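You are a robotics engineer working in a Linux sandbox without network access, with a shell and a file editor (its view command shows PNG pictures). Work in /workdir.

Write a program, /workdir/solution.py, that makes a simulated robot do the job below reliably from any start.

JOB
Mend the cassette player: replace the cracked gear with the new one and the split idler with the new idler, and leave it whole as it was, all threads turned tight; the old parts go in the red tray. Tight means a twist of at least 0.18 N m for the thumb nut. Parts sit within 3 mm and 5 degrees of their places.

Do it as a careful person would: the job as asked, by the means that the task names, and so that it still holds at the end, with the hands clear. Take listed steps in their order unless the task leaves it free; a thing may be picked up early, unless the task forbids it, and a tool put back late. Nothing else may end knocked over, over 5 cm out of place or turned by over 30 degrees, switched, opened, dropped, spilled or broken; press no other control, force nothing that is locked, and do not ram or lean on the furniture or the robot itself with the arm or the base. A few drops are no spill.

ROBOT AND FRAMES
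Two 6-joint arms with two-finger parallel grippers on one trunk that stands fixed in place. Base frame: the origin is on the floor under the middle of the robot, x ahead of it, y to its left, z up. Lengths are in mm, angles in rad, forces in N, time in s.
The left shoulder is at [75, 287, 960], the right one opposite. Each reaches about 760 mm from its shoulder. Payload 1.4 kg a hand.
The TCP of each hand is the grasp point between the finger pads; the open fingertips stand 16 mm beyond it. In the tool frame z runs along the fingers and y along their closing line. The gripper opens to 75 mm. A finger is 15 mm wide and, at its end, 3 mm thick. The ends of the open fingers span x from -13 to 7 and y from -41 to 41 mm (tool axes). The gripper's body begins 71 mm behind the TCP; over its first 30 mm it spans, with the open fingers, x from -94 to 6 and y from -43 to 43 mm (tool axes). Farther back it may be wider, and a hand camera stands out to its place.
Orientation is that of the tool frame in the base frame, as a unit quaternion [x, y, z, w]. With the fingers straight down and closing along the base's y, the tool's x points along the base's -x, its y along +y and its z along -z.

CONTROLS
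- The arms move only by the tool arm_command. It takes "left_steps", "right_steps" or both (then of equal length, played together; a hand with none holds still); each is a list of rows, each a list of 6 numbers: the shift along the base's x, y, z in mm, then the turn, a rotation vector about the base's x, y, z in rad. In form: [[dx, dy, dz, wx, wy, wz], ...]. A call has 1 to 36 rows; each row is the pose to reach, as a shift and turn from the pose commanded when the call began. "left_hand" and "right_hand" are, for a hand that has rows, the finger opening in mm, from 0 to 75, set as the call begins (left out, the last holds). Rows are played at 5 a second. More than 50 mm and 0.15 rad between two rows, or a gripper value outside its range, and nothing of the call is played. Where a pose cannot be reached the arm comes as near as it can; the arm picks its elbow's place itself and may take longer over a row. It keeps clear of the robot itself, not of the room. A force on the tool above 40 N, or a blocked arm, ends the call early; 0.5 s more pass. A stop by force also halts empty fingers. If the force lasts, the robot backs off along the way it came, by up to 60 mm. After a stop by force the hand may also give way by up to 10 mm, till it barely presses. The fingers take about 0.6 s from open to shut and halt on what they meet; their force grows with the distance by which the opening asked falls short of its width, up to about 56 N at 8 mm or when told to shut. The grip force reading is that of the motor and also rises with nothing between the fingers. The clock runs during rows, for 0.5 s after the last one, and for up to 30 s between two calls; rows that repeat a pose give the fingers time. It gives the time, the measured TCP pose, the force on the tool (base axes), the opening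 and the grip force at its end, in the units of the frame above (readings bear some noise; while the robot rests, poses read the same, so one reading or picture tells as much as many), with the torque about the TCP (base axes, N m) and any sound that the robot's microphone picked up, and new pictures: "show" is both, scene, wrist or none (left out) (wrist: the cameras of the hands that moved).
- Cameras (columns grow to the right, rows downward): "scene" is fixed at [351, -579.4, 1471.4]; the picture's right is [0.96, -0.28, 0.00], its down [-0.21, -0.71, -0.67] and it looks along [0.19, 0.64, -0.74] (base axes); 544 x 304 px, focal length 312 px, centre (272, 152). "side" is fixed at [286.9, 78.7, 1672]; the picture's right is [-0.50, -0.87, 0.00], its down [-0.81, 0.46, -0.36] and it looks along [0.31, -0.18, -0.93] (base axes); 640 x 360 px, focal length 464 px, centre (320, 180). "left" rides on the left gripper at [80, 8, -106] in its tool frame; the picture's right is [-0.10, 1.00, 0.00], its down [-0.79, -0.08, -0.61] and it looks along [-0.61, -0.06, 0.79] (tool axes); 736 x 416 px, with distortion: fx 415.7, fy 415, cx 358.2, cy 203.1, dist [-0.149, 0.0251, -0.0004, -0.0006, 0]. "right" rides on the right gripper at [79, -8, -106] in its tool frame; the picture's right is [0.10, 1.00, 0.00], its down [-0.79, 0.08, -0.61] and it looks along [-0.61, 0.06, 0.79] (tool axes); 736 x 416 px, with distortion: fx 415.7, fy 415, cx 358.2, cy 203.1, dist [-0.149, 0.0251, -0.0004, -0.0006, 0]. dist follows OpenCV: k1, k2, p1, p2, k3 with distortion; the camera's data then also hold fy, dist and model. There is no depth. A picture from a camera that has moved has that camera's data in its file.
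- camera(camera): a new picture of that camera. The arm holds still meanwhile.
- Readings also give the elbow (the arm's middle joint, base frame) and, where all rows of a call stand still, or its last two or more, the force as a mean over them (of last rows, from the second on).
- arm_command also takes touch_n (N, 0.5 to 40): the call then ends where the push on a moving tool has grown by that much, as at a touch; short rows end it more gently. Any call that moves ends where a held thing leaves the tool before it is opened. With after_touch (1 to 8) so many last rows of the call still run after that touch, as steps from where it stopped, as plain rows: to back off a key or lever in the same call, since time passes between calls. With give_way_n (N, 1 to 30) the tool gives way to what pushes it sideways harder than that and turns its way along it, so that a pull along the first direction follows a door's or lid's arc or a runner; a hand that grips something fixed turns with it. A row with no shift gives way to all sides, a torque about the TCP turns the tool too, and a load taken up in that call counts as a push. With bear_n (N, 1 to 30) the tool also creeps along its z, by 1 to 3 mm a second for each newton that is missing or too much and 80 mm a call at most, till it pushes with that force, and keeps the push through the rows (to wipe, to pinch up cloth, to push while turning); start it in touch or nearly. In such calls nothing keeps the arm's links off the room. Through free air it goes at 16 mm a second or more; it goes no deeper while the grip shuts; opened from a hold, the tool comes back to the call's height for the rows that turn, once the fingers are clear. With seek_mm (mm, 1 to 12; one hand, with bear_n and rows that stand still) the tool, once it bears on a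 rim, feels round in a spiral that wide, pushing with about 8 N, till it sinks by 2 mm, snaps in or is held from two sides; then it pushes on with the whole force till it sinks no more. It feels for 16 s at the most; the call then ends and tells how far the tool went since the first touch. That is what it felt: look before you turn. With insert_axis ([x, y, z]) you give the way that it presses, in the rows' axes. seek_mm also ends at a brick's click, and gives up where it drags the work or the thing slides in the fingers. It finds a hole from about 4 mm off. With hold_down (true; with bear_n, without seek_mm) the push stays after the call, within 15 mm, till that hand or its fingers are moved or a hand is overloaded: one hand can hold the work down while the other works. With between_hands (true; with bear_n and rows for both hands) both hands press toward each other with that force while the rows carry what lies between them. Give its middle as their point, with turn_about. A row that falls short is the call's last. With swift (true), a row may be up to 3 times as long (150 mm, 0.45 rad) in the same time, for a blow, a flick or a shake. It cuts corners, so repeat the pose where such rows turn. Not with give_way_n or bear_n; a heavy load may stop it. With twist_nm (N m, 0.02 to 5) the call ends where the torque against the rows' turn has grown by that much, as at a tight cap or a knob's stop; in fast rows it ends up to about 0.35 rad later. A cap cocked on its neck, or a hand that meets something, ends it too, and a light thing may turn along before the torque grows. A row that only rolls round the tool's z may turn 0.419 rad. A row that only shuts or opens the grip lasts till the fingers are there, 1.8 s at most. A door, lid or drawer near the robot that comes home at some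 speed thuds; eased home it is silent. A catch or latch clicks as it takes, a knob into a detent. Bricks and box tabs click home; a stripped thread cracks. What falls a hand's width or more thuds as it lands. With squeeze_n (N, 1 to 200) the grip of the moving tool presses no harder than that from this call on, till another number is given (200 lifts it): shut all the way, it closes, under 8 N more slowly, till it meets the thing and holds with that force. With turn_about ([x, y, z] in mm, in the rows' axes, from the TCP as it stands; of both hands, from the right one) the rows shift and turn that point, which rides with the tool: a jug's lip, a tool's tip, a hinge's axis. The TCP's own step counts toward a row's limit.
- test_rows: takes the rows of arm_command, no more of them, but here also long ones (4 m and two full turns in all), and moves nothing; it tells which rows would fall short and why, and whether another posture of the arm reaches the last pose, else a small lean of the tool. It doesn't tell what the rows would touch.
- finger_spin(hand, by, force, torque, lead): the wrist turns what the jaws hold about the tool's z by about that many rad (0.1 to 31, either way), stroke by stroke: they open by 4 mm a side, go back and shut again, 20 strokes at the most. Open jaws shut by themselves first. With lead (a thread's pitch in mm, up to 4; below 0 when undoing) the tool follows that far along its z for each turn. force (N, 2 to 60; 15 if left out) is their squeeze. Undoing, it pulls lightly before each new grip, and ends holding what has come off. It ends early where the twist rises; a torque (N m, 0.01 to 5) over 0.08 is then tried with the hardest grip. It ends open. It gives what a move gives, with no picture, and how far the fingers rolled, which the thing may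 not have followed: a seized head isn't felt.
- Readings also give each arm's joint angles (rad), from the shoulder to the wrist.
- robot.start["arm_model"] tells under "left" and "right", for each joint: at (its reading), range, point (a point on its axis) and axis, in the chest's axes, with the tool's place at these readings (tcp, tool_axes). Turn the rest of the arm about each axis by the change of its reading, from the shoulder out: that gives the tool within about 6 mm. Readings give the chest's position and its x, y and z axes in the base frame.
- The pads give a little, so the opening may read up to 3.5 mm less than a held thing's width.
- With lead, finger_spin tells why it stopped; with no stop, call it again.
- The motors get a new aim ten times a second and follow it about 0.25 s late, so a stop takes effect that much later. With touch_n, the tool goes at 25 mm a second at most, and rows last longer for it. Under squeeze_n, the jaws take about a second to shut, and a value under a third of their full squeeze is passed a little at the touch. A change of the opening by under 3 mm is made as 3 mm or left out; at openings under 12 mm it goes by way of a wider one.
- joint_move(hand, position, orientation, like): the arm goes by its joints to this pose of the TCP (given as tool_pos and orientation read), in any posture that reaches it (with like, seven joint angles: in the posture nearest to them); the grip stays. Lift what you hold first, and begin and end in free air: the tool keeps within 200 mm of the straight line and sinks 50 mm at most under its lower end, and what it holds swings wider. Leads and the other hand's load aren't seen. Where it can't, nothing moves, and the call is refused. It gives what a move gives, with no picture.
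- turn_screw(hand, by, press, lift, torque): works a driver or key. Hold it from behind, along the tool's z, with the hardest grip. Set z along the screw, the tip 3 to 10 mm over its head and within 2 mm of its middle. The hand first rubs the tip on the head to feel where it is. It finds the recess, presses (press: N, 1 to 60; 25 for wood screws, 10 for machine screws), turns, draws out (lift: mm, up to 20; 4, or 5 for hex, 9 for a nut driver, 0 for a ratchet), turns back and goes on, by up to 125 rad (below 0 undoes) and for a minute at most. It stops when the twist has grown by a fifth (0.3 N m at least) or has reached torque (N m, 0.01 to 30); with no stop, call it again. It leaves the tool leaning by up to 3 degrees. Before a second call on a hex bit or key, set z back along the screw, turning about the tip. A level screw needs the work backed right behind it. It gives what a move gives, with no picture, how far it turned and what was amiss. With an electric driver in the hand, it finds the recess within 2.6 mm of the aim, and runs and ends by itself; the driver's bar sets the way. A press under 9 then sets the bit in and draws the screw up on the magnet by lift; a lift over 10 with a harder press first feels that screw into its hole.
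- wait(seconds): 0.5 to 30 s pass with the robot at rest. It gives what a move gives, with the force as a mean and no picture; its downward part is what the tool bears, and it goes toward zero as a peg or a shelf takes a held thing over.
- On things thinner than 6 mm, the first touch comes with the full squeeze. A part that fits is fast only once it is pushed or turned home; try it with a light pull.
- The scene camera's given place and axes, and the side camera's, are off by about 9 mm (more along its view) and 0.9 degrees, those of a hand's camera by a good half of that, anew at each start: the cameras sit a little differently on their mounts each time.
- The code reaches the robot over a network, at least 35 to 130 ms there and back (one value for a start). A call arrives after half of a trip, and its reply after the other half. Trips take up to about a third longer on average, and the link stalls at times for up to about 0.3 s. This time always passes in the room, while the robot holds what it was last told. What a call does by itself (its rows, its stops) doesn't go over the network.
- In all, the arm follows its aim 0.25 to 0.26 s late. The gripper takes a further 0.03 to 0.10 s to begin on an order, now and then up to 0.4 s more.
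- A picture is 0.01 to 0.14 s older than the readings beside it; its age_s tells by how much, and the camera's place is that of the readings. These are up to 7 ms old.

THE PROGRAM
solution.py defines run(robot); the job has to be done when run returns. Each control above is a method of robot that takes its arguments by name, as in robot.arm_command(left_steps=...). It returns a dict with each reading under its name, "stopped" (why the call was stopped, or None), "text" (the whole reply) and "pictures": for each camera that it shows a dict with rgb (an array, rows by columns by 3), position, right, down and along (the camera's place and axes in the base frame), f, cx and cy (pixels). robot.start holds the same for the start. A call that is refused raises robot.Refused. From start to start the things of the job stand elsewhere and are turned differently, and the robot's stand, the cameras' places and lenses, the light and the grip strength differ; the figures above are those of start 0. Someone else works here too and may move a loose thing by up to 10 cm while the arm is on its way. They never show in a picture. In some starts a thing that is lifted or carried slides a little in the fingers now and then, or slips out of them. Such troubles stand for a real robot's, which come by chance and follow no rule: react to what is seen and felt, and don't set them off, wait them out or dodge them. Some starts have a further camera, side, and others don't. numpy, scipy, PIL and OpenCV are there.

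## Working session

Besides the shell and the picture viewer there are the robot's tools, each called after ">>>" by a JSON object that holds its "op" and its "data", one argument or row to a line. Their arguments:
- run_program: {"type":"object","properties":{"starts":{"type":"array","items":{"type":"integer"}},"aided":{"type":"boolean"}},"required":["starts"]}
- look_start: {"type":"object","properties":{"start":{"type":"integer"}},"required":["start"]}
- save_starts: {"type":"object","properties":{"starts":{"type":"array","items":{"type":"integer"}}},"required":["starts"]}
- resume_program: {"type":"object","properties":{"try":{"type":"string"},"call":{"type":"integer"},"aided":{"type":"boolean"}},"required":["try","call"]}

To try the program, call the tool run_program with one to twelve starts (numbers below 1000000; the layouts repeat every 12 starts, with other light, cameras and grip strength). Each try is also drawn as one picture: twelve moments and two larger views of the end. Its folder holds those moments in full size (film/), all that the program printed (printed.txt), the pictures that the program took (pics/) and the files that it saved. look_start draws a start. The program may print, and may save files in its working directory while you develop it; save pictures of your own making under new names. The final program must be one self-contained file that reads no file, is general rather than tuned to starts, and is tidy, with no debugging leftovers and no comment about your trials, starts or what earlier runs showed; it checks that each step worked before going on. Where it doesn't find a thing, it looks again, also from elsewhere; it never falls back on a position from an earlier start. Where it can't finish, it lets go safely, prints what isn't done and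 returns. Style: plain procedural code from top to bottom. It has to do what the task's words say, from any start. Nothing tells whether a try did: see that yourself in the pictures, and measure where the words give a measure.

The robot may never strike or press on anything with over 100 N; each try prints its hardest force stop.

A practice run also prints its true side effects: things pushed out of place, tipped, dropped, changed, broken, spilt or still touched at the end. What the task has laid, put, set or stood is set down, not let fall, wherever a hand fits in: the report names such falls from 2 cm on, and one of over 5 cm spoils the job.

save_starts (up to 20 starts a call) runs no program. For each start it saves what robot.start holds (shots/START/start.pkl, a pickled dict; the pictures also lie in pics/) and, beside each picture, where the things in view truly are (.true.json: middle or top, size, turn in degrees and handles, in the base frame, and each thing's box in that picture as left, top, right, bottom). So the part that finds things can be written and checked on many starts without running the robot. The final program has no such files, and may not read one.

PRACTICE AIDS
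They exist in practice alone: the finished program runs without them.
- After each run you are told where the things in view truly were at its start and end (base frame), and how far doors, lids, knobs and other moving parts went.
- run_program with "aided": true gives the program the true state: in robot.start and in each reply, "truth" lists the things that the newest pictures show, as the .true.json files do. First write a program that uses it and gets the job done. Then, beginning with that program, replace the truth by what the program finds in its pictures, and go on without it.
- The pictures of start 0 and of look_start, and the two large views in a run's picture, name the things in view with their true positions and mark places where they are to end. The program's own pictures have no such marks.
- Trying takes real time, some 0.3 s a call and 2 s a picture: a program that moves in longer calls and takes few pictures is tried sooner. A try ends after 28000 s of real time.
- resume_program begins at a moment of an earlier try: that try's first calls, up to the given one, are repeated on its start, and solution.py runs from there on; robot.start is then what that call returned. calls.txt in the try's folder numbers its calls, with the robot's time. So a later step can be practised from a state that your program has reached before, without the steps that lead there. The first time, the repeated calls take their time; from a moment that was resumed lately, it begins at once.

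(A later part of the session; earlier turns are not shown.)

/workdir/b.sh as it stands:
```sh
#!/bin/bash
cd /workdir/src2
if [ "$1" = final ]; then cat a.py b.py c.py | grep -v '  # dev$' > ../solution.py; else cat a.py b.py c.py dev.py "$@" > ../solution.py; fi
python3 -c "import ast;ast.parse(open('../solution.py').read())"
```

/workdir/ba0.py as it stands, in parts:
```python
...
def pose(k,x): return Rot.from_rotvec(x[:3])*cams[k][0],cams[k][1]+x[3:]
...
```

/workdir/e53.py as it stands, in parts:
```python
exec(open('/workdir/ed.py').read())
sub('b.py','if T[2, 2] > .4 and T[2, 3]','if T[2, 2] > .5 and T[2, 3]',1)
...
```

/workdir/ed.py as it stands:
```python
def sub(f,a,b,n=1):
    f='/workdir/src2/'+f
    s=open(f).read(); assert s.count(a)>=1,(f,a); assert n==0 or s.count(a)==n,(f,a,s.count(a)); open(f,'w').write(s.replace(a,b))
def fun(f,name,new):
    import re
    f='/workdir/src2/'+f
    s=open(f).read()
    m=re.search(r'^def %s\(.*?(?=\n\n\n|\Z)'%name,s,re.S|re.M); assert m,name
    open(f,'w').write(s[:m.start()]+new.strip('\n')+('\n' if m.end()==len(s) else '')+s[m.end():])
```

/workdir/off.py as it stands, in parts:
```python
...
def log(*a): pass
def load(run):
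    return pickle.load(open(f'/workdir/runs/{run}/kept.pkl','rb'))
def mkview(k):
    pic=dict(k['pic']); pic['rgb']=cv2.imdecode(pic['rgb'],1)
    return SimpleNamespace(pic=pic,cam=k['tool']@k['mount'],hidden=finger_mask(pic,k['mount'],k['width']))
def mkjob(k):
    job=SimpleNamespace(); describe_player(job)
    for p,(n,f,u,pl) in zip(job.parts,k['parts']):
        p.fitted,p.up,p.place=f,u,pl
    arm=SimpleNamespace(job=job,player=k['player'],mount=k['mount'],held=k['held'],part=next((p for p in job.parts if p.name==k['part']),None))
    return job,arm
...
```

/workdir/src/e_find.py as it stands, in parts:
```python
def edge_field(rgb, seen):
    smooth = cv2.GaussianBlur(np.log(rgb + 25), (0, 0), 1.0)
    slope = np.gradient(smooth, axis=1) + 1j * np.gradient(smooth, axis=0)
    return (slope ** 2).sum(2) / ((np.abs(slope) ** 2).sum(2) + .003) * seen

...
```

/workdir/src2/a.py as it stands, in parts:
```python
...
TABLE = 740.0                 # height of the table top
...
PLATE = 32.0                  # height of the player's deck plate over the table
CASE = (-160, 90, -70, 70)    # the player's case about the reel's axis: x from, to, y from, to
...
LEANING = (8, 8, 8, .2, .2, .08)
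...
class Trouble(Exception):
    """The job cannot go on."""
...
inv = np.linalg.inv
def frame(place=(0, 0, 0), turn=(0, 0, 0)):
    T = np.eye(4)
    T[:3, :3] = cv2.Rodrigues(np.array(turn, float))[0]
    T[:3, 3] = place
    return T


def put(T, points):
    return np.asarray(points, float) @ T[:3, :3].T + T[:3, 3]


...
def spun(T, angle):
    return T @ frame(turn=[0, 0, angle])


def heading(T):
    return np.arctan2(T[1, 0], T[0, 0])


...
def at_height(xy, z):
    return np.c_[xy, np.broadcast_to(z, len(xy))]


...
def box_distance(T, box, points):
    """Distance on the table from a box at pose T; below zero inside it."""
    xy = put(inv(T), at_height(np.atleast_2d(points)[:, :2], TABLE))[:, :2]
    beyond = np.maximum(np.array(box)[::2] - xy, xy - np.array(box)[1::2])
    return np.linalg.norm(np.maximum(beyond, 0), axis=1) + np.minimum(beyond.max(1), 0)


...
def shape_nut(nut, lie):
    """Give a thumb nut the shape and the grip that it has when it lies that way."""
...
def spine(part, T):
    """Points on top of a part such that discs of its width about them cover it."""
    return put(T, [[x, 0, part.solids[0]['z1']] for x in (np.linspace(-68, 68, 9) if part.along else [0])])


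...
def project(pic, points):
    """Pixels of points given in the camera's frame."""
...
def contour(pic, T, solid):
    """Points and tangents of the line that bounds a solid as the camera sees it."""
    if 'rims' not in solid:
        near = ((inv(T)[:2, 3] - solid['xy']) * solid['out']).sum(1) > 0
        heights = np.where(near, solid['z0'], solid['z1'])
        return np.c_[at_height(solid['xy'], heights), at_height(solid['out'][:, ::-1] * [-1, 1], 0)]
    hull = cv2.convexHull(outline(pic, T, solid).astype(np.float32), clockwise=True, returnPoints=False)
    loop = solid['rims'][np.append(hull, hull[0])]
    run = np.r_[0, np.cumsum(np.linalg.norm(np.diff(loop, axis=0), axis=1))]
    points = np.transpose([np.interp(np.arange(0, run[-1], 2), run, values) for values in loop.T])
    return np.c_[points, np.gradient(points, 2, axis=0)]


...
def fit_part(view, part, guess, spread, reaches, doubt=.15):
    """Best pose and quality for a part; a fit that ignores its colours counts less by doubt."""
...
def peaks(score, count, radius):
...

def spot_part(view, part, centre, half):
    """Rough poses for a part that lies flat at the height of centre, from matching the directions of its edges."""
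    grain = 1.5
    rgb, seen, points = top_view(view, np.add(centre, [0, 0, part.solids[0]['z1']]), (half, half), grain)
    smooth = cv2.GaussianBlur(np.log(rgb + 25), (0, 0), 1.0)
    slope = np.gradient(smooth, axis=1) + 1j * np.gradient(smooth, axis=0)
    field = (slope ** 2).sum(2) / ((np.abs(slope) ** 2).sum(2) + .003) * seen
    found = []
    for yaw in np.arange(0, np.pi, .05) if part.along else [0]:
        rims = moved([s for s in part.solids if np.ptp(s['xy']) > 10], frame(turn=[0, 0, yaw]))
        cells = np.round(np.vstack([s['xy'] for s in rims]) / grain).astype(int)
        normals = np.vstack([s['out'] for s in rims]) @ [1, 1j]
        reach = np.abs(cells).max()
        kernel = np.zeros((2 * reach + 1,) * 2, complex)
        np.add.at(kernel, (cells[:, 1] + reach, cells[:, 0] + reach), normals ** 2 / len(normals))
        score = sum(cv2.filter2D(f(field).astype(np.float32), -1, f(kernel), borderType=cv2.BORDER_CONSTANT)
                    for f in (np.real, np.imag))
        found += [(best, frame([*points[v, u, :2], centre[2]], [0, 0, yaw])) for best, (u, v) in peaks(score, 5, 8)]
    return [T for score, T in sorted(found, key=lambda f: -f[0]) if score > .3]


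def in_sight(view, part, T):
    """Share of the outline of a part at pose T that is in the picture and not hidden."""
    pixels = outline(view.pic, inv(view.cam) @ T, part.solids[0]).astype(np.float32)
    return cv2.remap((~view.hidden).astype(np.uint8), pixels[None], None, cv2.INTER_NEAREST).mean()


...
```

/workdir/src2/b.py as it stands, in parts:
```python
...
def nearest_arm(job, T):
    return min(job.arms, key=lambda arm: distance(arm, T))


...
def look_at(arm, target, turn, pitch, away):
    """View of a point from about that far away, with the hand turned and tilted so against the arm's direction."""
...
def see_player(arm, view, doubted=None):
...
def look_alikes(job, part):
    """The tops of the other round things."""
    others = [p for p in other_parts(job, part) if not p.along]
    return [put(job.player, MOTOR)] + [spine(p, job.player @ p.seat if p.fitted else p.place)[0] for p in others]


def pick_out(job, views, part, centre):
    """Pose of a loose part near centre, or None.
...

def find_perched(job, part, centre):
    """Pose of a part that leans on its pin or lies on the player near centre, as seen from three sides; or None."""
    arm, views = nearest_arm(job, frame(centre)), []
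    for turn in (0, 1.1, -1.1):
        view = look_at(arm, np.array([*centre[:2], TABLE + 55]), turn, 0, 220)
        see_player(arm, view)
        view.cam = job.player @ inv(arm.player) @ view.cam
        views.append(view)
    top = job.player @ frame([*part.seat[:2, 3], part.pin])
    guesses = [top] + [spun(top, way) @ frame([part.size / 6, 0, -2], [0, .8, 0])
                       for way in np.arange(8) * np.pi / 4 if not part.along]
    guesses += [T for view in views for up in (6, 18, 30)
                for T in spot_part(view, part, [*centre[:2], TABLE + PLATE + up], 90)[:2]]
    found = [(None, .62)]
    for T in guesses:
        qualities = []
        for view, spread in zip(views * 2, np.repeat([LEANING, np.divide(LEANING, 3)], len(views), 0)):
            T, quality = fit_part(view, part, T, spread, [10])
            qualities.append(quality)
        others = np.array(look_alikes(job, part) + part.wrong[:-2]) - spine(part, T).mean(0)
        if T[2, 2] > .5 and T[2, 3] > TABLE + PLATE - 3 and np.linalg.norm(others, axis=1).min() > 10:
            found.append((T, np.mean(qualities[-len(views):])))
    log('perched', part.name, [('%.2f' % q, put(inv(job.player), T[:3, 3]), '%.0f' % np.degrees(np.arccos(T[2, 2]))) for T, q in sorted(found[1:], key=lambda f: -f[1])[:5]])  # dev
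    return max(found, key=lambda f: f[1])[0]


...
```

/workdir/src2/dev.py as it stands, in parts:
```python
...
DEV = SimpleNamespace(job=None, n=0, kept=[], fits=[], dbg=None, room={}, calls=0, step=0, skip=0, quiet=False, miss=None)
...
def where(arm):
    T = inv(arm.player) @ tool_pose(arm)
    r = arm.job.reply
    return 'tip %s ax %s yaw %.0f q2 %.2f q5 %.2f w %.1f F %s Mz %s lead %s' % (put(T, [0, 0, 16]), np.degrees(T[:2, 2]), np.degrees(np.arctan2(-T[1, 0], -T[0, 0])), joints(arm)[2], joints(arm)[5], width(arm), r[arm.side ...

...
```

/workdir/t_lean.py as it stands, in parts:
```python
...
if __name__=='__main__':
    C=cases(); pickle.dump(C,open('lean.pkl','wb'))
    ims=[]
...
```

View /workdir/v.png

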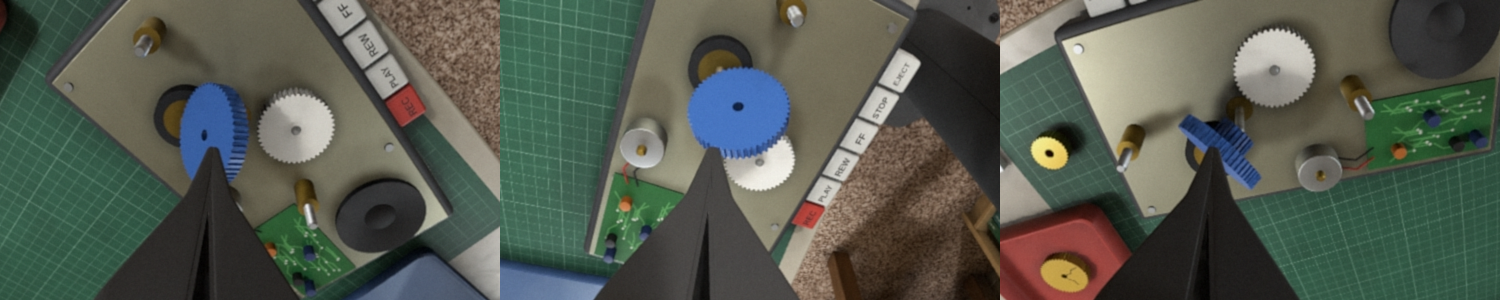

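```bash
cd /workdir; python3 - <<'EOF'
exec(open('/workdir/ed.py').read())
sub('a.py','''def spot_part(view, part, centre, half):''','''def edge_field(rgb, blur):
    """Edges as complex numbers: up to 1 in size, at twice the angle of their normal."""
    smooth = cv2.GaussianBlur(np.log(rgb + np.float32(25)), (0, 0), blur)
    slope = blur * (np.gradient(smooth, axis=1) + 1j * np.gradient(smooth, axis=0))
    return (slope ** 2).sum(2) / ((np.abs(slope) ** 2).sum(2) + .003)


def spot_part(view, part, centre, half):''')
sub('a.py','''    smooth = cv2.GaussianBlur(np.log(rgb + 25), (0, 0), 1.0)
    slope = np.gradient(smooth, axis=1) + 1j * np.gradient(smooth, axis=0)
    field = (slope ** 2).sum(2) / ((np.abs(slope) ** 2).sum(2) + .003) * seen
    found = []
''','''    field, found = edge_field(rgb, 1.0) * seen, []
''')
sub('a.py','''def in_sight(view, part, T):''','''def spot_leaning(views, part, centre):
    """Rough poses for a round part at any tilt near centre, from matching its rim with the edges in all the views."""
    grain, solid = 2.5, part.solids[0]
    points = np.stack(np.mgrid[-110:110:grain, -110:110:grain, -15:105:grain], -1) + [*centre[:2], TABLE]
    fields, found = [], []
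    for view in views:
        u, v = np.moveaxis(project(view.pic, put(inv(view.cam), points)).round().astype(int), -1, 0)
        field = np.pad(edge_field(view.pic['rgb'], 2.5) * ~view.hidden, 1).astype(np.complex64)
        fields.append(field[np.clip(v + 1, 0, field.shape[0] - 1), np.clip(u + 1, 0, field.shape[1] - 1)])
    for tilt, count in ((0, 1), (.35, 6), (.7, 11), (1.05, 15)):
        for way in np.arange(count) * 2 * np.pi / count:
            T = frame(centre, [0, 0, way]) @ frame(turn=[0, tilt, 0]) @ frame([0, 0, -solid['z0']])
            score = 0
            for view, field in zip(views, fields):
                rim = contour(view.pic, inv(view.cam) @ T, solid)[::len(solid['xy']) // 18]
                here, ahead = (project(view.pic, put(inv(view.cam) @ T, rim[:, :3] + by * rim[:, 3:])) for by in (0, 1))
                turns = np.exp(-2j * np.angle((ahead - here) @ [1, 1j])).astype(np.complex64)
                cells = np.round((put(T, rim[:, :3]) - centre) / grain).astype(int)
                score -= sum(np.roll((field * turn).real, -cell, (0, 1, 2)) for turn, cell in zip(turns, cells)) / len(rim)
            best = score.max(2) / len(views)
            found += [(value, frame(points[v, u, score[v, u].argmax()] - centre) @ T) for value, (u, v) in peaks(best, 4, 5)]
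    DEV.found = sorted(found, key=lambda f: -f[0])  # dev
    return [T for _, T in sorted(found, key=lambda f: -f[0])]


def in_sight(view, part, T):''')
EOF
cat > t_lean2.py <<'EOF'
from off import *
import time
C=pickle.load(open('lean.pkl','rb'))
for d,t,name,ks,tr,pl in C:
    if 'bar' in name: continue
    job,arm=mkjob(ks[0]); part=next(p for p in job.parts if p.name==name)
    P = frame([*pl['centre'][:2], TABLE], [0, 0, np.radians(pl['yaw'])]) @ frame([35.5, 9, 0])
    views=[]
    for k in ks:
        v=mkview(k); arm.player=k['player']; see_player(arm,v); v.cam=P@inv(arm.player)@v.cam; views.append(v)
    cam=views[0].cam; ray=cam[:3,:3]@[0,-.18,1]; centre=cam[:3,3]+ray*(TABLE+55-cam[2,3])/ray[2]
    t0=time.time()
    Ts=spot_leaning(views,part,centre)
    mid=lambda T: put(T,[0,0,(part.solids[0]['z1'])/2])
    e=[np.linalg.norm(mid(T)-tr['centre']) for T in Ts]
    hits=[(i,'%.2f'%DEV.found[i][0],'%.0f'%e[i],'%.0f'%np.degrees(np.arccos(Ts[i][2,2]))) for i in range(len(Ts)) if e[i]<6][:3]
    print(d,name,tr['tilt'],'off %.0f'%np.linalg.norm((centre-tr['centre'])[:2]),'%.1fs'%(time.time()-t0),'top',['%.2f'%f[0] for f in DEV.found[:3]],hits)
EOF
python3 t_lean2.py
```

```text
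052_start216 outer thumb nut 50 off 10 0.7s top ['0.63', '0.57', '0.57'] [(4, '0.52', '3', '20'), (9, '0.51', '1', '40'), (13, '0.49', '3', '20')]
053_start229 outer thumb nut 0 off 68 0.7s top ['0.66', '0.65', '0.64'] [(0, '0.66', '4', '20'), (3, '0.63', '1', '0'), (4, '0.63', '4', '40')]
053_start233 new gear 21 off 20 0.7s top ['0.81', '0.77', '0.75'] [(0, '0.81', '1', '20'), (1, '0.77', '2', '20'), (2, '0.75', '3', '40')]
053_start234 split idler 40 off 2 0.9s top ['0.68', '0.65', '0.65'] [(9, '0.58', '3', '20'), (10, '0.57', '2', '60'), (14, '0.56', '3', '40')]
053_start234 split idler 38 off 4 0.9s top ['0.72', '0.69', '0.66'] [(0, '0.72', '3', '60'), (2, '0.66', '3', '40'), (3, '0.66', '3', '40')]
053_start238 outer thumb nut 0 off 77 0.7s top ['0.62', '0.57', '0.55'] [(4, '0.53', '1', '20'), (5, '0.53', '2', '60'), (6, '0.53', '1', '20')]
055_start240 reel wheel 61 off 8 0.7s top ['0.64', '0.60', '0.60'] [(1, '0.60', '2', '60'), (31, '0.39', '4', '40'), (56, '0.35', '4', '60')]
055_start246 inner thumb nut 0 off 31 0.7s top ['0.71', '0.71', '0.69'] [(0, '0.71', '4', '60'), (1, '0.71', '2', '20'), (2, '0.69', '3', '40')]
055_start246 new gear 21 off 17 0.7s top ['0.62', '0.58', '0.57'] [(0, '0.62', '5', '20'), (1, '0.58', '4', '40'), (2, '0.57', '5', '40')]
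055_start246 new gear 169 off 55 0.7s top ['0.67', '0.67', '0.67'] [(0, '0.67', '1', '20'), (1, '0.67', '5', '20'), (2, '0.67', '4', '40')]
055_start246 split idler 31 off 8 0.9s top ['0.71', '0.65', '0.60'] [(0, '0.71', '4', '40'), (1, '0.65', '2', '40'), (4, '0.58', '4', '60')]
055_start247 new gear 0 off 17 0.7s top ['0.87', '0.85', '0.85'] [(0, '0.87', '2', '20'), (1, '0.85', '2', '20'), (2, '0.85', '3', '20')]
055_start247 reel wheel 36 off 23 0.6s top ['0.55', '0.54', '0.52'] []
055_start249 new idler 0 off 28 0.9s top ['0.75', '0.74', '0.72'] [(4, '0.71', '4', '20'), (8, '0.69', '5', '20'), (15, '0.64', '6', '40')]
```

```bash
cd /workdir; python3 - <<'EOF'
exec(open('/workdir/ed.py').read())
sub('a.py','''        near = ((inv(T)[:2, 3] - solid['xy']) * solid['out']).sum(1) > 0
        heights = np.where(near, solid['z0'], solid['z1'])
        return np.c_[at_height(solid['xy'], heights), at_height(solid['out'][:, ::-1] * [-1, 1], 0)]
''','''        out = solid['out'] * np.sign(inv(T)[2, 3] - solid['z0'])
        heights = np.where(((inv(T)[:2, 3] - solid['xy']) * out).sum(1) > 0, solid['z0'], solid['z1'])
        return np.c_[at_height(solid['xy'], heights), at_height(out[:, ::-1] * [-1, 1], 0)]
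''')
EOF
cat > t_lean3.py <<'EOF'
from off import *
import time
C=pickle.load(open('lean.pkl','rb'))
for d,t,name,ks,tr,pl in C:
    if 'bar' in name: continue
    job,arm=mkjob(ks[0]); part=next(p for p in job.parts if p.name==name)
    P = frame([*pl['centre'][:2], TABLE], [0, 0, np.radians(pl['yaw'])]) @ frame([35.5, 9, 0])
    job.player=P
    views=[]
    for k in ks:
        v=mkview(k); arm.player=k['player']; see_player(arm,v); v.cam=P@inv(arm.player)@v.cam; views.append(v)
    cam=views[0].cam; ray=cam[:3,:3]@[0,-.18,1]; centre=cam[:3,3]+ray*(TABLE+55-cam[2,3])/ray[2]
    t0=time.time()
    mid=lambda T: put(T,[0,0,(part.solids[0]['z1'])/2])
    res=[]
    for i,T in enumerate(spot_leaning(views,part,centre)[:30]):
        qs=[]
        for view, spread in zip(views * 2, np.repeat([LEANING, np.divide(LEANING, 3)], len(views), 0)):
            T, q = fit_part(view, part, T, spread, [10]); qs.append(q)
        others = np.array(look_alikes(job, part)) - spine(part, T).mean(0)
        if np.linalg.norm(others, axis=1).min() > 10:
            res.append((np.mean(qs[3:]),i,np.round(qs[3:],2).tolist(),np.linalg.norm(mid(T)-tr['centre']),np.degrees(np.arccos(T[2,2]))))
    res.sort(reverse=True)
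    good=[r for r in res if r[3]<4]; bad=[r for r in res if r[3]>=4]
    f=lambda r: '%.2f #%d %s e%.0f t%.0f'%r
    print(d,name,tr['tilt'],'%.0fs'%(time.time()-t0),'GOOD',good and f(good[0]),'n',len(good),'BAD',bad and f(bad[0]))
EOF
python3 t_lean3.py
```

```text
052_start216 outer thumb nut 50 2s GOOD 0.78 #22 [0.85, 0.79, 0.71] e3 t49 n 8 BAD 0.50 #11 [0.38, 0.6, 0.52] e5 t15
053_start229 outer thumb nut 0 2s GOOD 0.68 #18 [0.57, 0.87, 0.59] e2 t2 n 20 BAD 0.63 #15 [0.52, 0.84, 0.55] e8 t52
053_start233 new gear 21 3s GOOD 0.80 #2 [0.78, 0.83, 0.78] e2 t19 n 18 BAD 0.49 #24 [0.41, 0.3, 0.74] e5 t37
053_start234 split idler 40 3s GOOD 0.75 #9 [0.82, 0.68, 0.75] e1 t41 n 15 BAD 0.28 #27 [0.45, 0.16, 0.22] e59 t77
053_start234 split idler 38 3s GOOD 0.76 #7 [0.71, 0.79, 0.78] e1 t38 n 17 BAD 0.28 #21 [0.45, 0.15, 0.24] e64 t82
053_start238 outer thumb nut 0 2s GOOD 0.52 #17 [0.78, 0.78, 0.0] e2 t1 n 13 BAD 0.56 #3 [0.56, 0.61, 0.51] e105 t73
055_start240 reel wheel 61 2s GOOD 0.85 #23 [0.86, 0.85, 0.85] e3 t60 n 2 BAD 0.44 #29 [0.46, 0.37, 0.49] e57 t21
055_start246 inner thumb nut 0 2s GOOD 0.65 #1 [0.64, 0.58, 0.72] e2 t16 n 15 BAD 0.65 #19 [0.66, 0.57, 0.7] e7 t23
055_start246 new gear 21 3s GOOD 0.81 #6 [0.82, 0.82, 0.8] e1 t21 n 11 BAD 0.52 #24 [0.64, 0.43, 0.5] e59 t36
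055_start246 new gear 169 3s GOOD 0.83 #1 [0.82, 0.85, 0.81] e1 t8 n 18 BAD 0.51 #22 [0.68, 0.49, 0.37] e90 t81
055_start246 split idler 31 3s GOOD 0.80 #25 [0.8, 0.85, 0.76] e1 t31 n 16 BAD 0.35 #3 [0.26, 0.3, 0.5] e65 t43
055_start247 new gear 0 3s GOOD 0.82 #18 [0.82, 0.84, 0.79] e2 t1 n 25 BAD 0.62 #28 [0.71, 0.74, 0.42] e58 t59
055_start247 reel wheel 36 3s GOOD 0.83 #14 [0.81, 0.84, 0.85] e1 t35 n 3 BAD 0.37 #25 [0.35, 0.35, 0.4] e33 t83
055_start249 new idler 0 4s GOOD 0.68 #0 [0.66, 0.73, 0.65] e2 t1 n 20 BAD 0.54 #27 [0.86, 0.44, 0.32] e95 t47
```

```bash
cd /workdir; python3 - <<'EOF'
exec(open('/workdir/ed.py').read())
fun('b.py','find_perched','''
def pick_leaning(job, views, part, centre, lowest):
    """Pose of a loose part near centre and above the height lowest that all the views agree on, at any tilt; or None."""
    if part.along:
        guesses = [T for view in views for up in (5, 20, 38, 50, 62)
                   for T in spot_part(view, part, [*centre[:2], TABLE + up], 90)[:2]]
    else:
        guesses = spot_leaning(views, part, centre)[:30]
    found = [(None, .62)]
    for T in guesses:
        qualities = []
        for view, spread in zip(views * 2, np.repeat([LEANING, np.divide(LEANING, 3)], len(views), 0)):
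            T, quality = fit_part(view, part, T, spread, [10])
            qualities.append(quality)
        others = np.array(look_alikes(job, part) + part.wrong[:-2]) - spine(part, T).mean(0)
        if T[2, 2] > .3 and T[2, 3] > lowest and np.linalg.norm(others, axis=1).min() > 10:
            found.append((T, np.mean(qualities[-len(views):])))
    log('perched', part.name, [('%.2f' % q, T[:3, 3], '%.0f' % np.degrees(np.arccos(T[2, 2]))) for T, q in sorted(found[1:], key=lambda f: -f[1])[:4]])  # dev
    return max(found, key=lambda f: f[1])[0]
''')
fun('b.py','search','''
def sightings(job, part, last):
    """Yield what each look for a loose part gives: first from close by on the player, then ever farther from last."""
    if box_distance(job.player, CASE, last)[0] < 0:
        arm, views, target = nearest_arm(job, frame([*last, 0])), [], np.array([*last, TABLE + 55])
        for turn in (0, 1.1, -1.1):
            views.append(look_at(arm, target, turn, 0, 220))
            see_player(arm, views[-1])
            views[-1].cam = job.player @ inv(arm.player) @ views[-1].cam
        yield pick_leaning(job, views, part, target, TABLE + PLATE - 3)
    for shift in ((0, 0), (-110, 0), (110, 0), (0, 200), (0, -200), (150, 200), (150, -200), (0, 400), (0, -400)):
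        views, target = [], np.array([*(last + shift), TABLE])
        for turn in (0, .9, -.9):
            views.append(look_at(nearest_arm(job, frame(target)), target, turn, -.1, 340))
            yield pick_out(job, views[-1:], part, target)
        yield pick_leaning(job, views, part, target, TABLE - 5)


def search(job, part, last):
    """Pose of a loose part that is no longer at its last pose."""
    part.astray = True
    if part.threaded:
        shape_nut(part, 'upright')
    for T in sightings(job, part, last[:2, 3]):
        if T is not None:
            return T if np.cos(heading(T) - heading(last)) > 0 else spun(T, np.pi)
    raise Trouble(f'the {part.name} was not found')
''')
sub('b.py',"def sightings(job","def finds(job")
sub('b.py',"for T in sightings(job","for T in finds(job")
EOF
grep -n "min(.75" src2/a.py; ./b.sh; echo /workdir/runs/055_start242/rk386.pkl > resume.txt
```

```text
358:        if T[2, 2] > min(.75, guess[2, 2] - .15) and -12 < T[2, 3] - guess[2, 3] < 25 and T[2, 3] > TABLE - 3:
```

>>> {"op": "resume_program", "data": {
  "try": "055_start242",
  "call": 386,
  "aided": true
}}

```text
start 242: the program ran to its end; ended at 1860 s after 763 calls; force stops 0; side effects: none; picture: runs/056_start242/film.png
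truly, at the start (base frame, mm): cassette player middle [473.0, -35.0, 776.0], turned -70.0 degrees; gear middle [460.0, 215.0, 748.0], turned -90.0 degrees; idler middle [572.0, 262.0, 748.0], turned 106.0 degrees; reel wheel middle [493.0, -65.0, 782.0], turned -70.0 degrees; bridge bar middle [493.0, -65.0, 797.0], turned -70.0 degrees; thumb nut middle [471.0, -4.0, 808.0], turned -70.0 degrees; thumb nut middle [516.0, -126.0, 808.0], turned -70.0 degrees; cracked gear middle [464.0, -50.0, 777.0], turned -70.0 degrees; split idler middle [519.0, -77.0, 777.0], turned -70.0 degrees; deck scrap top [531.0, -281.0, 744.0], turned -86.0 degrees; red tray middle [531.0, -281.0, 752.0], turned -86.0 degrees; blue tray middle [525.0, 235.0, 746.0], turned -90.0 degrees
truly, at the end (base frame, mm): cassette player middle [452.0, -55.0, 776.0], turned -71.0 degrees; gear middle [443.0, -69.0, 777.0], turned 23.0 degrees; idler middle [498.0, -97.0, 777.0], turned -88.0 degrees; reel wheel middle [472.0, -85.0, 782.0], turned -80.0 degrees; bridge bar middle [473.0, -85.0, 797.0], turned -71.0 degrees; thumb nut middle [450.0, -23.0, 808.0], turned -66.0 degrees; thumb nut middle [494.0, -146.0, 808.0], turned 110.0 degrees; cracked gear middle [522.0, -280.0, 748.0], turned -131.0 degrees; split idler middle [570.0, -301.0, 748.0], turned -86.0 degrees; deck scrap top [531.0, -282.0, 744.0], turned -86.0 degrees; blue tray middle [525.0, 234.0, 746.0], turned -90.0 degrees; red tray middle [531.0, -282.0, 752.0], turned -86.0 degrees; orange t-shirt middle [641.0, 483.0, 781.0], its own corners (two of the hem, then the upper outer ends) [[640.0, 472.0, 783.0], [648.0, 476.0, 745.0], [660.0, 543.0, 745.0], [698.0, 440.0, 745.0]], the middle of its top edge [702.0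, 488.0, 746.0], 17% lying open
```

```bash
cd /workdir; grep -v "  see " runs/056_start242/log.txt | cut -c1-250 | head -24; tail -2 runs/056_start242/log.txt; echo /workdir/runs/055_start240/rk566.pkl > resume.txt
```

```text
 692 #130 === step 5 scrap cracked gear call 386
 692 #130 === recover call 386
 692 #130 SURPRISE part tip [111.4  -5.3 120.6] ax [-0.1  0.7] yaw 59 q2 1.10 q5 0.36 w 0.5 F [-3.1, -1.6, -0.5] Mz -0.03 lead [-0.9 -0.6 -1.  -0.1 -0.1 -0.3] [('gear', [460.0, 215.0, 748.0], -90.0, 0), ('cracked gear', [482.0, -212.0, 760.0], -22.0,
 696 #140 pick out cracked gear [('0.37', array([ 505.3, -175.2,  740.5])), ('0.23', array([375.2, -27.6, 739.1])), ('0.20', array([481.8, -15.9, 771.2]))]
 699 #146 pick out cracked gear [('0.31', array([ 505.9, -174.4,  738.9])), ('0.25', array([389.5, -55.1, 766.4])), ('0.22', array([ 388.1, -186.2,  739. ]))]
 703 #150 pick out cracked gear [('0.51', array([ 513.6, -186.6,  743. ])), ('0.48', array([ 514.6, -186.2,  740.4]))]
 703 #330 perched cracked gear [('0.79', array([ 505.2, -186.4,  765.5]), '62'), ('0.79', array([ 505.1, -186.3,  765.8]), '62'), ('0.79', array([ 505.1, -186.3,  765.8]), '62'), ('0.79', array([ 505.1, -186.3,  765.8]), '62')]
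 703 #330 spot cracked gear [ 544. -252.] yaw 0.0 room 34 cost 3 [430]
 703 #330 take cracked gear right pitch 0.6 cost 11.1 d 407 turn 1.4
 727 #336    held [-3.5 -0.5 23.2] tip [121.  -25.9  24.7] ax [25.2 -8.3] yaw 166 q2 1.33 q5 -1.16 w 39.8 F [-1.2, -1.9, 1.2] Mz 0.1 lead [ 1.4  3.4 -3.3  1.1 -0.4  0.1]
 736 #337    red 347 347 900
 744 #337      steps 3.6/-0 3.3/-1 5.4/0 1.0/-3 0.6/-7 0.1/-11
 744 #337 lay cracked gear True [ 6.5  1.6 -1.6] [ -8.2  -1.8 -11. ] [ 550.5 -250.4  742.4]
 748 #337 === step 6 mount new gear call 424
 748 #337 spot new gear [394. 126.] yaw 0.0 room 25 cost 45 [387, 504]
 751 #337 take new gear left pitch 0.0 cost 0.1 d 413 turn -0.1
 766 #339      steps 5.7/-2 2.0/-4 4.4/-4 4.1/-4 1.9/-6 -0.2/-10 0.5/-13
 766 #339    floor True -0.2 3.5 [  1.4  -1.9 -13.4]
 770 #340    held [-1.5  0.1 15. ] tip [-293.8   99.4    2.5] ax [-0.8 -0.2] yaw 50 q2 1.34 q5 -0.15 w 40.8 F [0.4, -0.7, 0.6] Mz -0.01 lead [ 0.  -0.6 -3.5 -0.2  0.   0. ]
 785 #341      steps 5.3/-2 4.5/-1 4.2/-1 0.8/-4 0.3/-8 0.2/-12
 785 #341 lay new gear True [ 0.3  0.1 -1.5] [  0.3  -1.1 -11.6] [394.3 126.1 738.5]
 792 #341 take new gear right pitch 0.0 cost 1.3 d 505 turn 1.8
 817 #343      steps 1.3/0 1.5/-2 4.2/-2 3.3/-3 4.0/-3 2.6/-4 1.3/-7 0.1/-11 0.5/-15
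 817 #343    floor True -2.5 -0.5 [ -1.8  -4.  -14.9]
1859 #536 VERDICT ok
1859 #536 END cpu 42 calls 1148 pics 106
```

>>> {"op": "resume_program", "data": {
  "try": "055_start240",
  "call": 566,
  "aided": true
}}

```text
start 240: the program ran to its end; ended at 1719 s after 496 calls; force stops 0; side effects: none; picture: runs/057_start240/film.png
truly, at the start (base frame, mm): cassette player middle [487.0, -31.0, 776.0], turned -109.0 degrees; gear middle [460.0, 215.0, 748.0], turned -90.0 degrees; idler middle [572.0, 236.0, 748.0], turned 14.0 degrees; reel wheel middle [484.0, -67.0, 782.0], turned -109.0 degrees; bridge bar middle [484.0, -67.0, 797.0], turned -109.0 degrees; thumb nut middle [505.0, -6.0, 808.0], turned -109.0 degrees; thumb nut middle [463.0, -129.0, 808.0], turned -109.0 degrees; cracked gear middle [471.0, -37.0, 777.0], turned -109.0 degrees; split idler middle [497.0, -93.0, 777.0], turned -109.0 degrees; deck scrap top [526.0, -260.0, 744.0], turned -93.0 degrees; blue tray middle [525.0, 235.0, 746.0], turned -90.0 degrees; red tray middle [526.0, -260.0, 752.0], turned -93.0 degrees
truly, at the end (base frame, mm): cassette player middle [467.0, -24.0, 776.0], turned -107.0 degrees; gear middle [452.0, -31.0, 777.0], turned -157.0 degrees; idler middle [479.0, -86.0, 777.0], turned -89.0 degrees; reel wheel middle [466.0, -60.0, 782.0], turned -135.0 degrees; bridge bar middle [467.0, -61.0, 797.0], turned -107.0 degrees; thumb nut middle [485.0, 2.0, 808.0], turned -68.0 degrees; thumb nut middle [447.0, -123.0, 808.0], turned -59.0 degrees; cracked gear middle [507.0, -258.0, 748.0], turned -151.0 degrees; split idler middle [563.0, -239.0, 748.0], turned 168.0 degrees; deck scrap top [526.0, -258.0, 744.0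], turned -94.0 degrees; red tray middle [526.0, -258.0, 752.0], turned -94.0 degrees; blue tray middle [526.0, 234.0, 746.0], turned -90.0 degrees; orange t-shirt middle [641.0, 483.0, 781.0], its own corners (two of the hem, then the upper outer ends) [[640.0, 472.0, 783.0], [648.0, 476.0, 745.0], [660.0, 543.0, 745.0], [698.0, 440.0, 745.0]], the middle of its top edge [702.0, 488.0, 746.0], 17% lying open
```

```bash
cd /workdir; cat > t_flip.py <<'EOF'
from off import *
def crop(run,name,tilt,size=70):
    best=None
    for k in load(run):
        for t in k['truth'] or []:
            if t['name']==name and abs(t['tilt']-tilt)<5 and t.get('box') is not None:
                b=t['box']; b=b[k['side']] if isinstance(b,dict) and k['side'] in b else b
                if isinstance(b,dict): continue
                a=(b[2]-b[0])*(b[3]-b[1])
                if k['width']>40 or name=='bridge bar' and k['width']>30:
                  if best is None or a>best[0]: best=(a,k,b)
    a,k,b=best
    im=mkview(k).pic['rgb'][:,:,::-1]
    c=[int((b[0]+b[2])/2),int((b[1]+b[3])/2)]
    x0=max(0,c[0]-size); y0=max(0,min(416-2*size,c[1]-size))
    return cv2.resize(im[y0:y0+2*size,x0:x0+2*size],(420,420),interpolation=cv2.INTER_CUBIC)
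k=load('055_start245')[60]; print(k['truth'][0])
cv2.imwrite('v.png',np.hstack([crop('055_start245','gear',0),crop('055_start245','gear',180),crop('055_start251','bridge bar',0,150),crop('055_start251','bridge bar',180,150)]))
EOF
python3 t_flip.py
```

```text
{'name': 'cassette player', 'centre': [451.0, -100.0, 776.0], 'size': [250.0, 158.0, 72.0], 'yaw': -92.0, 'tilt': 0, 'foot_top_z': [740.0, 811.0]}Traceback (most recent call last):
  File "/workdir/t_flip.py", line 18, in <module>
    cv2.imwrite('v.png',np.hstack([crop('055_start245','gear',0),crop('055_start245','gear',180),crop('055_start251','bridge bar',0,150),crop('055_start251','bridge bar',180,150)]))
                                   ~~~~^^^^^^^^^^^^^^^^^^^^^^^^^
  File "/workdir/t_flip.py", line 12, in crop
    a,k,b=best
    ^^^^^
TypeError: cannot unpack non-iterable NoneType object
```

```bash
cd /workdir; cat > t_flip.py <<'EOF'
from off import *
def crop(run,name,tilt,size=80):
    best=None
    for k in load(run):
        for t in k['truth'] or []:
            if t['name']==name and abs(t['tilt']-tilt)<5 and not k['part'] and (k['width']>50 or name=='bridge bar' and k['width']>30 or k['width']<3):
                v=mkview(k) if 0 else None
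                d=np.linalg.norm(np.array(t['centre'])-k['tool'][:3,3])
                if best is None or d<best[0]: best=(d,k,t)
    d,k,t=best
    im=mkview(k).pic['rgb'][:,:,::-1]
    c=[368,208]
    return cv2.resize(im[40:340,218:518],(450,450),interpolation=cv2.INTER_CUBIC)
cv2.imwrite('v.png',np.hstack([crop('055_start245','gear',0),crop('055_start245','gear',180),crop('055_start251','bridge bar',0,150),crop('055_start251','bridge bar',180,150)]))
EOF
python3 t_flip.py
```

```text
(no output)
```

View /workdir/v.png

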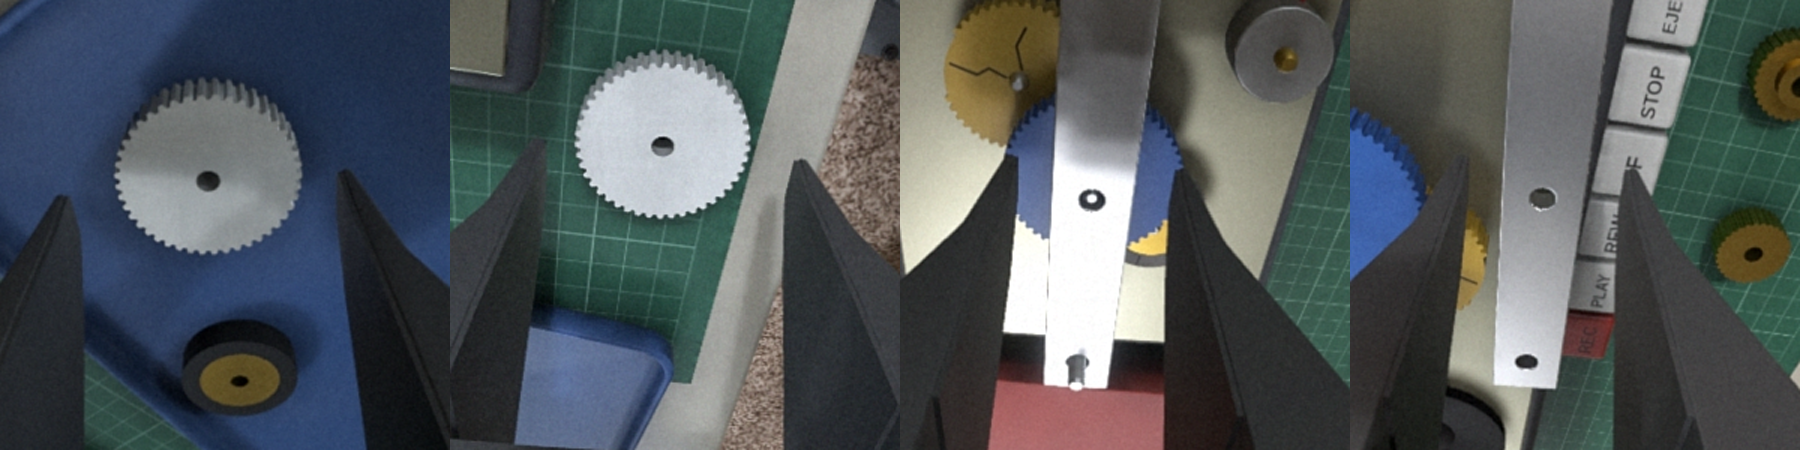

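```bash
cd /workdir; awk '$1>=1176 && $1<=1360' runs/055_start249/log.txt | grep -v -E "  see |steps|holes" | cut -c1-250 | head -60; awk '$1>=1300 && $1<=1370' runs/055_start247/log.txt | grep -v -E "  see " | cut -c1-250 | head -20
```

```text
1176 #367 SLIP bridge bar [284.4  -3.   -2.1] [('bridge bar', [456.0, -455.0, 744.0], 66.0, 0)]
1179 #367 === recover call 748
1179 #367 SURPRISE part tip [273.2   3.    9.4] ax [-0.   0.2] yaw -25 q2 1.47 q5 1.54 w 0.0 F [0.5, 0.8, -0.8] Mz 0.0 lead [-0.2  0.3  1.8 -0.3  0.1 -0.1] [('bridge bar', [456.0, -455.0, 744.0], 66.0, 0)]
1186 #379 pick out bridge bar [('0.63', array([ 448.5, -470.5,  740.2])), ('0.60', array([ 448.7, -469.7,  742.1])), ('0.60', array([ 448.7, -469.7,  742.2]))]
1186 #379 spot bridge bar [ 454. -474.] yaw 1.2 room 29 cost 18 [441]
1186 #379 take bridge bar right pitch 0.3 cost 9.2 d 435 turn 1.6
1205 #389    floor True 6.6 1.0 [ -0.9   0.  -11.6]
1208 #389 bad grip bridge bar tip [299.1  -3.5   3.9] ax [ 7.1 13.8] yaw 154 q2 1.83 q5 -1.45 w 0.0 F [-0.6, 0.3, 2.2] Mz 0.05 lead [-4.   2.6 -5.5  0.8  0.8  0.1]
1212 #391 === recover call 771
1212 #391 SURPRISE part tip [296.3 -10.4  39.5] ax [ 6.2 12.5] yaw 154 q2 1.80 q5 -1.45 w 34.1 F [0.4, -0.1, -1.3] Mz 0.0 lead [ 3.1  1.   3.8  0.1 -0.4 -0.1] [('bridge bar', [470.0, -462.0, 744.0], 68.0, 0)]
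1219 #403 pick out bridge bar [('0.62', array([ 461.3, -479.5,  742.1])), ('0.60', array([ 462.4, -478.7,  742.3])), ('0.57', array([ 463.8, -480.1,  738.6]))]
1219 #403 spot bridge bar [ 454. -474.] yaw 1.2 room 29 cost 18 [441]
1219 #403 take bridge bar right pitch 0.3 cost 9.3 d 450 turn -1.6
1238 #413    floor True 6.9 0.8 [  1.9   0.7 -12.9]
1241 #413 bad grip bridge bar tip [279.9  21.3   3.9] ax [ 5.6 13.5] yaw -24 q2 1.75 q5 1.51 w 0.0 F [-0.8, 1.1, 1.5] Mz -0.01 lead [-3.3  0.7 -5.8 -0.2  0.9 -0.1]
1245 #415 === recover call 795
1245 #415 SURPRISE part tip [278.6  17.1  39.4] ax [ 5.4 13.1] yaw -24 q2 1.74 q5 1.51 w 34.1 F [0.4, -0.7, -0.7] Mz 0.03 lead [ 1.5 -0.4  3.4 -0.5  0.2 -0.2] [('bridge bar', [484.0, -467.0, 744.0], 66.0, 0)]
1252 #427 pick out bridge bar [('0.61', array([ 477.2, -481.7,  741.4])), ('0.61', array([ 477.2, -481.7,  741.5])), ('0.61', array([ 477.1, -481.6,  741.6]))]
1252 #427 take bridge bar right pitch 0.0 cost 3.8 d 467 turn -1.7
1269 #437    floor True 1.7 -4.4 [  0.2  -2.6 -10.7]
1273 #439    held [-14.   -0.3  15. ] tip [283.8  29.1  -3.7] ax [-0.3 -0.2] yaw -25 q2 1.25 q5 1.54 w 21.6 F [-0.5, -0.3, 1.5] Mz 0.0 lead [ 1.   0.2 -3.6 -0.2  0.   0. ]
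1285 #440    look 0.77 [-0.3 -0.   0.5  0.1  0.2  0.1]
1287 #442    look 0.76 [-0.1 -0.1 -0.4  0.1  0.1 -0.1]
1292 #443    hover [ 0.5 -0.3  3.   0.5 -0.5  3.3] [1.5 0.5 3. ] held [-14.7   0.   16.7]
1296 #443    on [-0.2 -0.1 -8.2 -0.2  0.1 -8.4] [ 1.1  0.5 -1.4]
1300 #443    seated [-0.1 -0.2 -1.3] [  0.9   0.8 -10.9]
1305 #444    look 0.77 [-0.2 -0.5  0.1 -0.1 -0.1  0.1]
1305 #448    sits True 0.80 up -0.5
1306 #448 === step 11 mount outer thumb nut call 843
1306 #448 take outer thumb nut right pitch 0.0 cost 0.3 d 417 turn 0.1
1312 #450    lie [('upright', '0.81'), ('neck up', '0.64')]
1323 #452    floor True 2.4 -2.1 [ -2.    1.1 -13.5]
1329 #453    held [ 1.3  0.3 23. ] tip [134.3   5.6   6.3] ax [0.2 0.2] yaw 96 q2 1.31 q5 -0.15 w 24.2 F [1.0, 0.2, -0.6] Mz 0.06 lead [ 1.5  0.8  1.5 -0.1 -0.3  0.1]
1332 #453 stroke 0
1336 #454    look 0.79 [ 0.1  0.5  0.3  0.2 -0.1  0.1]
1339 #456    look 0.81 [ 0.6 -1.  -0.3 -0.1 -0.1 -0.2]
1341 #457    hover [-0.2  0.1  2.2] [0.8 0.2 0.7] held [ 0.1  0.1 24.5]
1344 #457    on [-0.6  0.4 -5.2] [ 0.7 -0.6 -3.7]
1346 #457    nut on [-0.8  0.3  4. ] [  0.7  -0.9 -11.4]
1355 #457 stroke 0
1306 #841    lie [('upright', '0.48'), ('neck up', '0.44'), ('on edge', '0.82')]
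1311 #842 SAID right hand out of reach, approached as far as the arm can: row 16 (row 16: joint 6 at its end (1 is at the shoulder); short by 2.0 mm and 0.052 rad)
1312 #843 SAID right hand out of reach, approached as far as the arm can: row 1 (row 1: joint 6 at its end (1 is at the shoulder); short by 1.0 mm and 0.087 rad)
1313 #843 SAID right hand out of reach, approached as far as the arm can: row 1 (row 1: joint 6 at its end (1 is at the shoulder); short by 1.0 mm and 0.087 rad)
1314 #843 SAID right hand out of reach, approached as far as the arm can: row 1 (row 1: joint 6 at its end (1 is at the shoulder); short by 1.0 mm and 0.087 rad)
1315 #843 SAID right hand out of reach, approached as far as the arm can: row 1 (row 1: joint 6 at its end (1 is at the shoulder); short by 1.0 mm and 0.087 rad)
1315 #843 SAID right hand out of reach, approached as far as the arm can: row 1 (row 1: joint 6 at its end (1 is at the shoulder); short by 1.0 mm and 0.087 rad)
1316 #843 SAID right hand out of reach, approached as far as the arm can: row 1 (row 1: joint 6 at its end (1 is at the shoulder); short by 2.0 mm and 0.087 rad)
1317 #843 SAID right hand out of reach, approached as far as the arm can: row 1 (row 1: joint 6 at its end (1 is at the shoulder); short by 1.0 mm and 0.105 rad)
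1318 #843 SAID right hand out of reach, approached as far as the arm can: row 1 (row 1: joint 6 at its end (1 is at the shoulder); short by 1.0 mm and 0.105 rad)
1318 #843 SAID right hand out of reach, approached as far as the arm can: row 1 (row 1: joint 6 at its end (1 is at the shoulder); short by 1.0 mm and 0.105 rad)
1319 #843 SAID right hand out of reach, approached as far as the arm can: row 1 (row 1: joint 6 at its end (1 is at the shoulder); short by 1.0 mm and 0.105 rad)
1320 #843 SAID right hand out of reach, approached as far as the arm can: row 1 (row 1: joint 6 at its end (1 is at the shoulder); short by 2.0 mm and 0.105 rad)
1321 #843 SAID right hand out of reach, approached as far as the arm can: row 1 (row 1: joint 6 at its end (1 is at the shoulder); short by 2.0 mm and 0.087 rad)
1322 #843 SAID right hand out of reach, approached as far as the arm can: row 1 (row 1: joint 6 at its end (1 is at the shoulder); short by 1.0 mm and 0.087 rad)
1322 #843 SAID right hand out of reach, approached as far as the arm can: row 1 (row 1: joint 6 at its end (1 is at the shoulder); short by 2.0 mm and 0.087 rad)
1323 #843 SAID right hand out of reach, approached as far as the arm can: row 1 (row 1: joint 6 at its end (1 is at the shoulder); short by 1.0 mm and 0.087 rad)
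1324 #843 SAID right hand out of reach, approached as far as the arm can: row 1 (row 1: joint 6 at its end (1 is at the shoulder); short by 1.0 mm and 0.087 rad)
1324 #843 SAID right hand out of reach, approached as far as the arm can: row 1 (row 1: joint 6 at its end (1 is at the shoulder); short by 2.0 mm and 0.087 rad)
1325 #843 SAID right hand out of reach, approached as far as the arm can: row 1 (row 1: joint 6 at its end (1 is at the shoulder); short by 2.0 mm and 0.087 rad)
```

```bash
cd /workdir; awk '$1>=1186 && $1<=1205' runs/055_start249/log.txt | cut -c1-200 | tail -14; awk '$1>=1360 && $1<=1950' runs/055_start249/log.txt | grep -E -B6 -A3 "SURPRISE" | cut -c1-250;  python3 - <<'EOF'
import cv2, numpy as np
d='runs/055_start249/'
ims=[cv2.imread(d+'d%03d.jpg'%k) for k in (380,381,385,386)]
cv2.imwrite('v.png', np.vstack([np.hstack(ims[i:i+2]) for i in (0,2)]))
EOF
```

```text
1194 #380    see bridge bar 0.53 0.38 0.65 0.50 [ 5.6 -2.2 -3.8  0.  -0.  -2.4]
1194 #381    see bridge bar 0.56 0.41 0.71 0.56 [ 5.5 -0.6 -6.1 -7.9 -8.2 -3.2]
1194 #382    see bridge bar 0.54 0.39 [ 0.2  0.8 -0.   0.  -0.  -0.1]
1194 #383    see bridge bar 0.65 0.50 [ 0.  0. -0.  0. -0. -0.]
1194 #384    see bridge bar 0.43 0.28 [ 0.2  0.5 -0.  -0.1  0.  -0. ]
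1194 #384    holes 0.54 0.65 0.43
1197 #385    see bridge bar 0.66 0.51 0.65 0.50 [ 1.1 -0.1 -2.   0.1 -0.1 -0.6]
1197 #386    see bridge bar 0.67 0.52 0.66 0.51 [ 1.4  0.3 -2.8  0.6 -0.1 -0.5]
1197 #387    see bridge bar 0.58 0.43 [-0.3 -0.5 -0.  -0.1  0.   0.1]
1197 #388    see bridge bar 0.66 0.51 [ 0.  0. -0.  0. -0.  0.]
1197 #389    see bridge bar 0.53 0.38 [ 0.4  0.7 -0.  -0.  -0.  -0.1]
1197 #389    holes 0.58 0.66 0.53
1205 #389      steps 0.2/-3 3.9/-3 4.5/-3 2.7/-4 0.1/-8 0.1/-12
1205 #389    floor True 6.6 1.0 [ -0.9   0.  -11.6]
1912 #534   drag [ 3.2 -1.4 -6.9 -0.8 -2.3  0.8] lead [11.7  4.2 12.1  1.1 -3.3  0.5] up 9.7 q2 0.69 [([496.0, -102.0, 782.0], -103.0, 2)]
1914 #534   down 6.0 [ 3.2  1.6  4.4  0.2 -1.  -0. ] [([494.0, -102.0, 779.0], -103.0, 3)]
1915 #534 SAID right hand out of reach, approached as far as the arm can: row 1 (row 1: the arm can't take that pose from this posture; short by 0.0 mm and 0.07 rad)
1916 #534 SAID right hand out of reach, approached as far as the arm can: row 1 (row 1: joint 4 at its end (1 is at the shoulder); short by 13.0 mm and 0.0 rad)
1917 #535    look 0.16 [-0.3 -1.2  2.2 -0.3 -0.1 -1.4]
1917 #535 === recover call 1187
1917 #535 SURPRISE player tip [-28.4 -11.7  66.9] ax [-10.9  -5.7] yaw 179 q2 0.34 q5 -0.96 w 39.6 F [8.4, 3.2, -1.3] Mz 0.02 lead [ 4.8  2.4 10.8  0.6 -2.   0. ] []
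1922 #535 SAID stops so far: 1 | stopped in row 7 (right hand): the arm was blocked; the commanded pose is now the measured one
1922 #535 === recover call 1190
1922 #535 SURPRISE way tip [ 32.7 -84.  162.5] ax [-6.6  8.6] yaw 127 q2 1.33 q5 -0.06 w 0.0 F [-5.4, -2.2, -1.7] Mz 0.02 lead [0. 0. 0. 0. 0. 0.] []
1923 #535 SAID stops so far: 1
1924 #535 SAID stops so far: 1
1924 #535 SAID stops so far: 1
```

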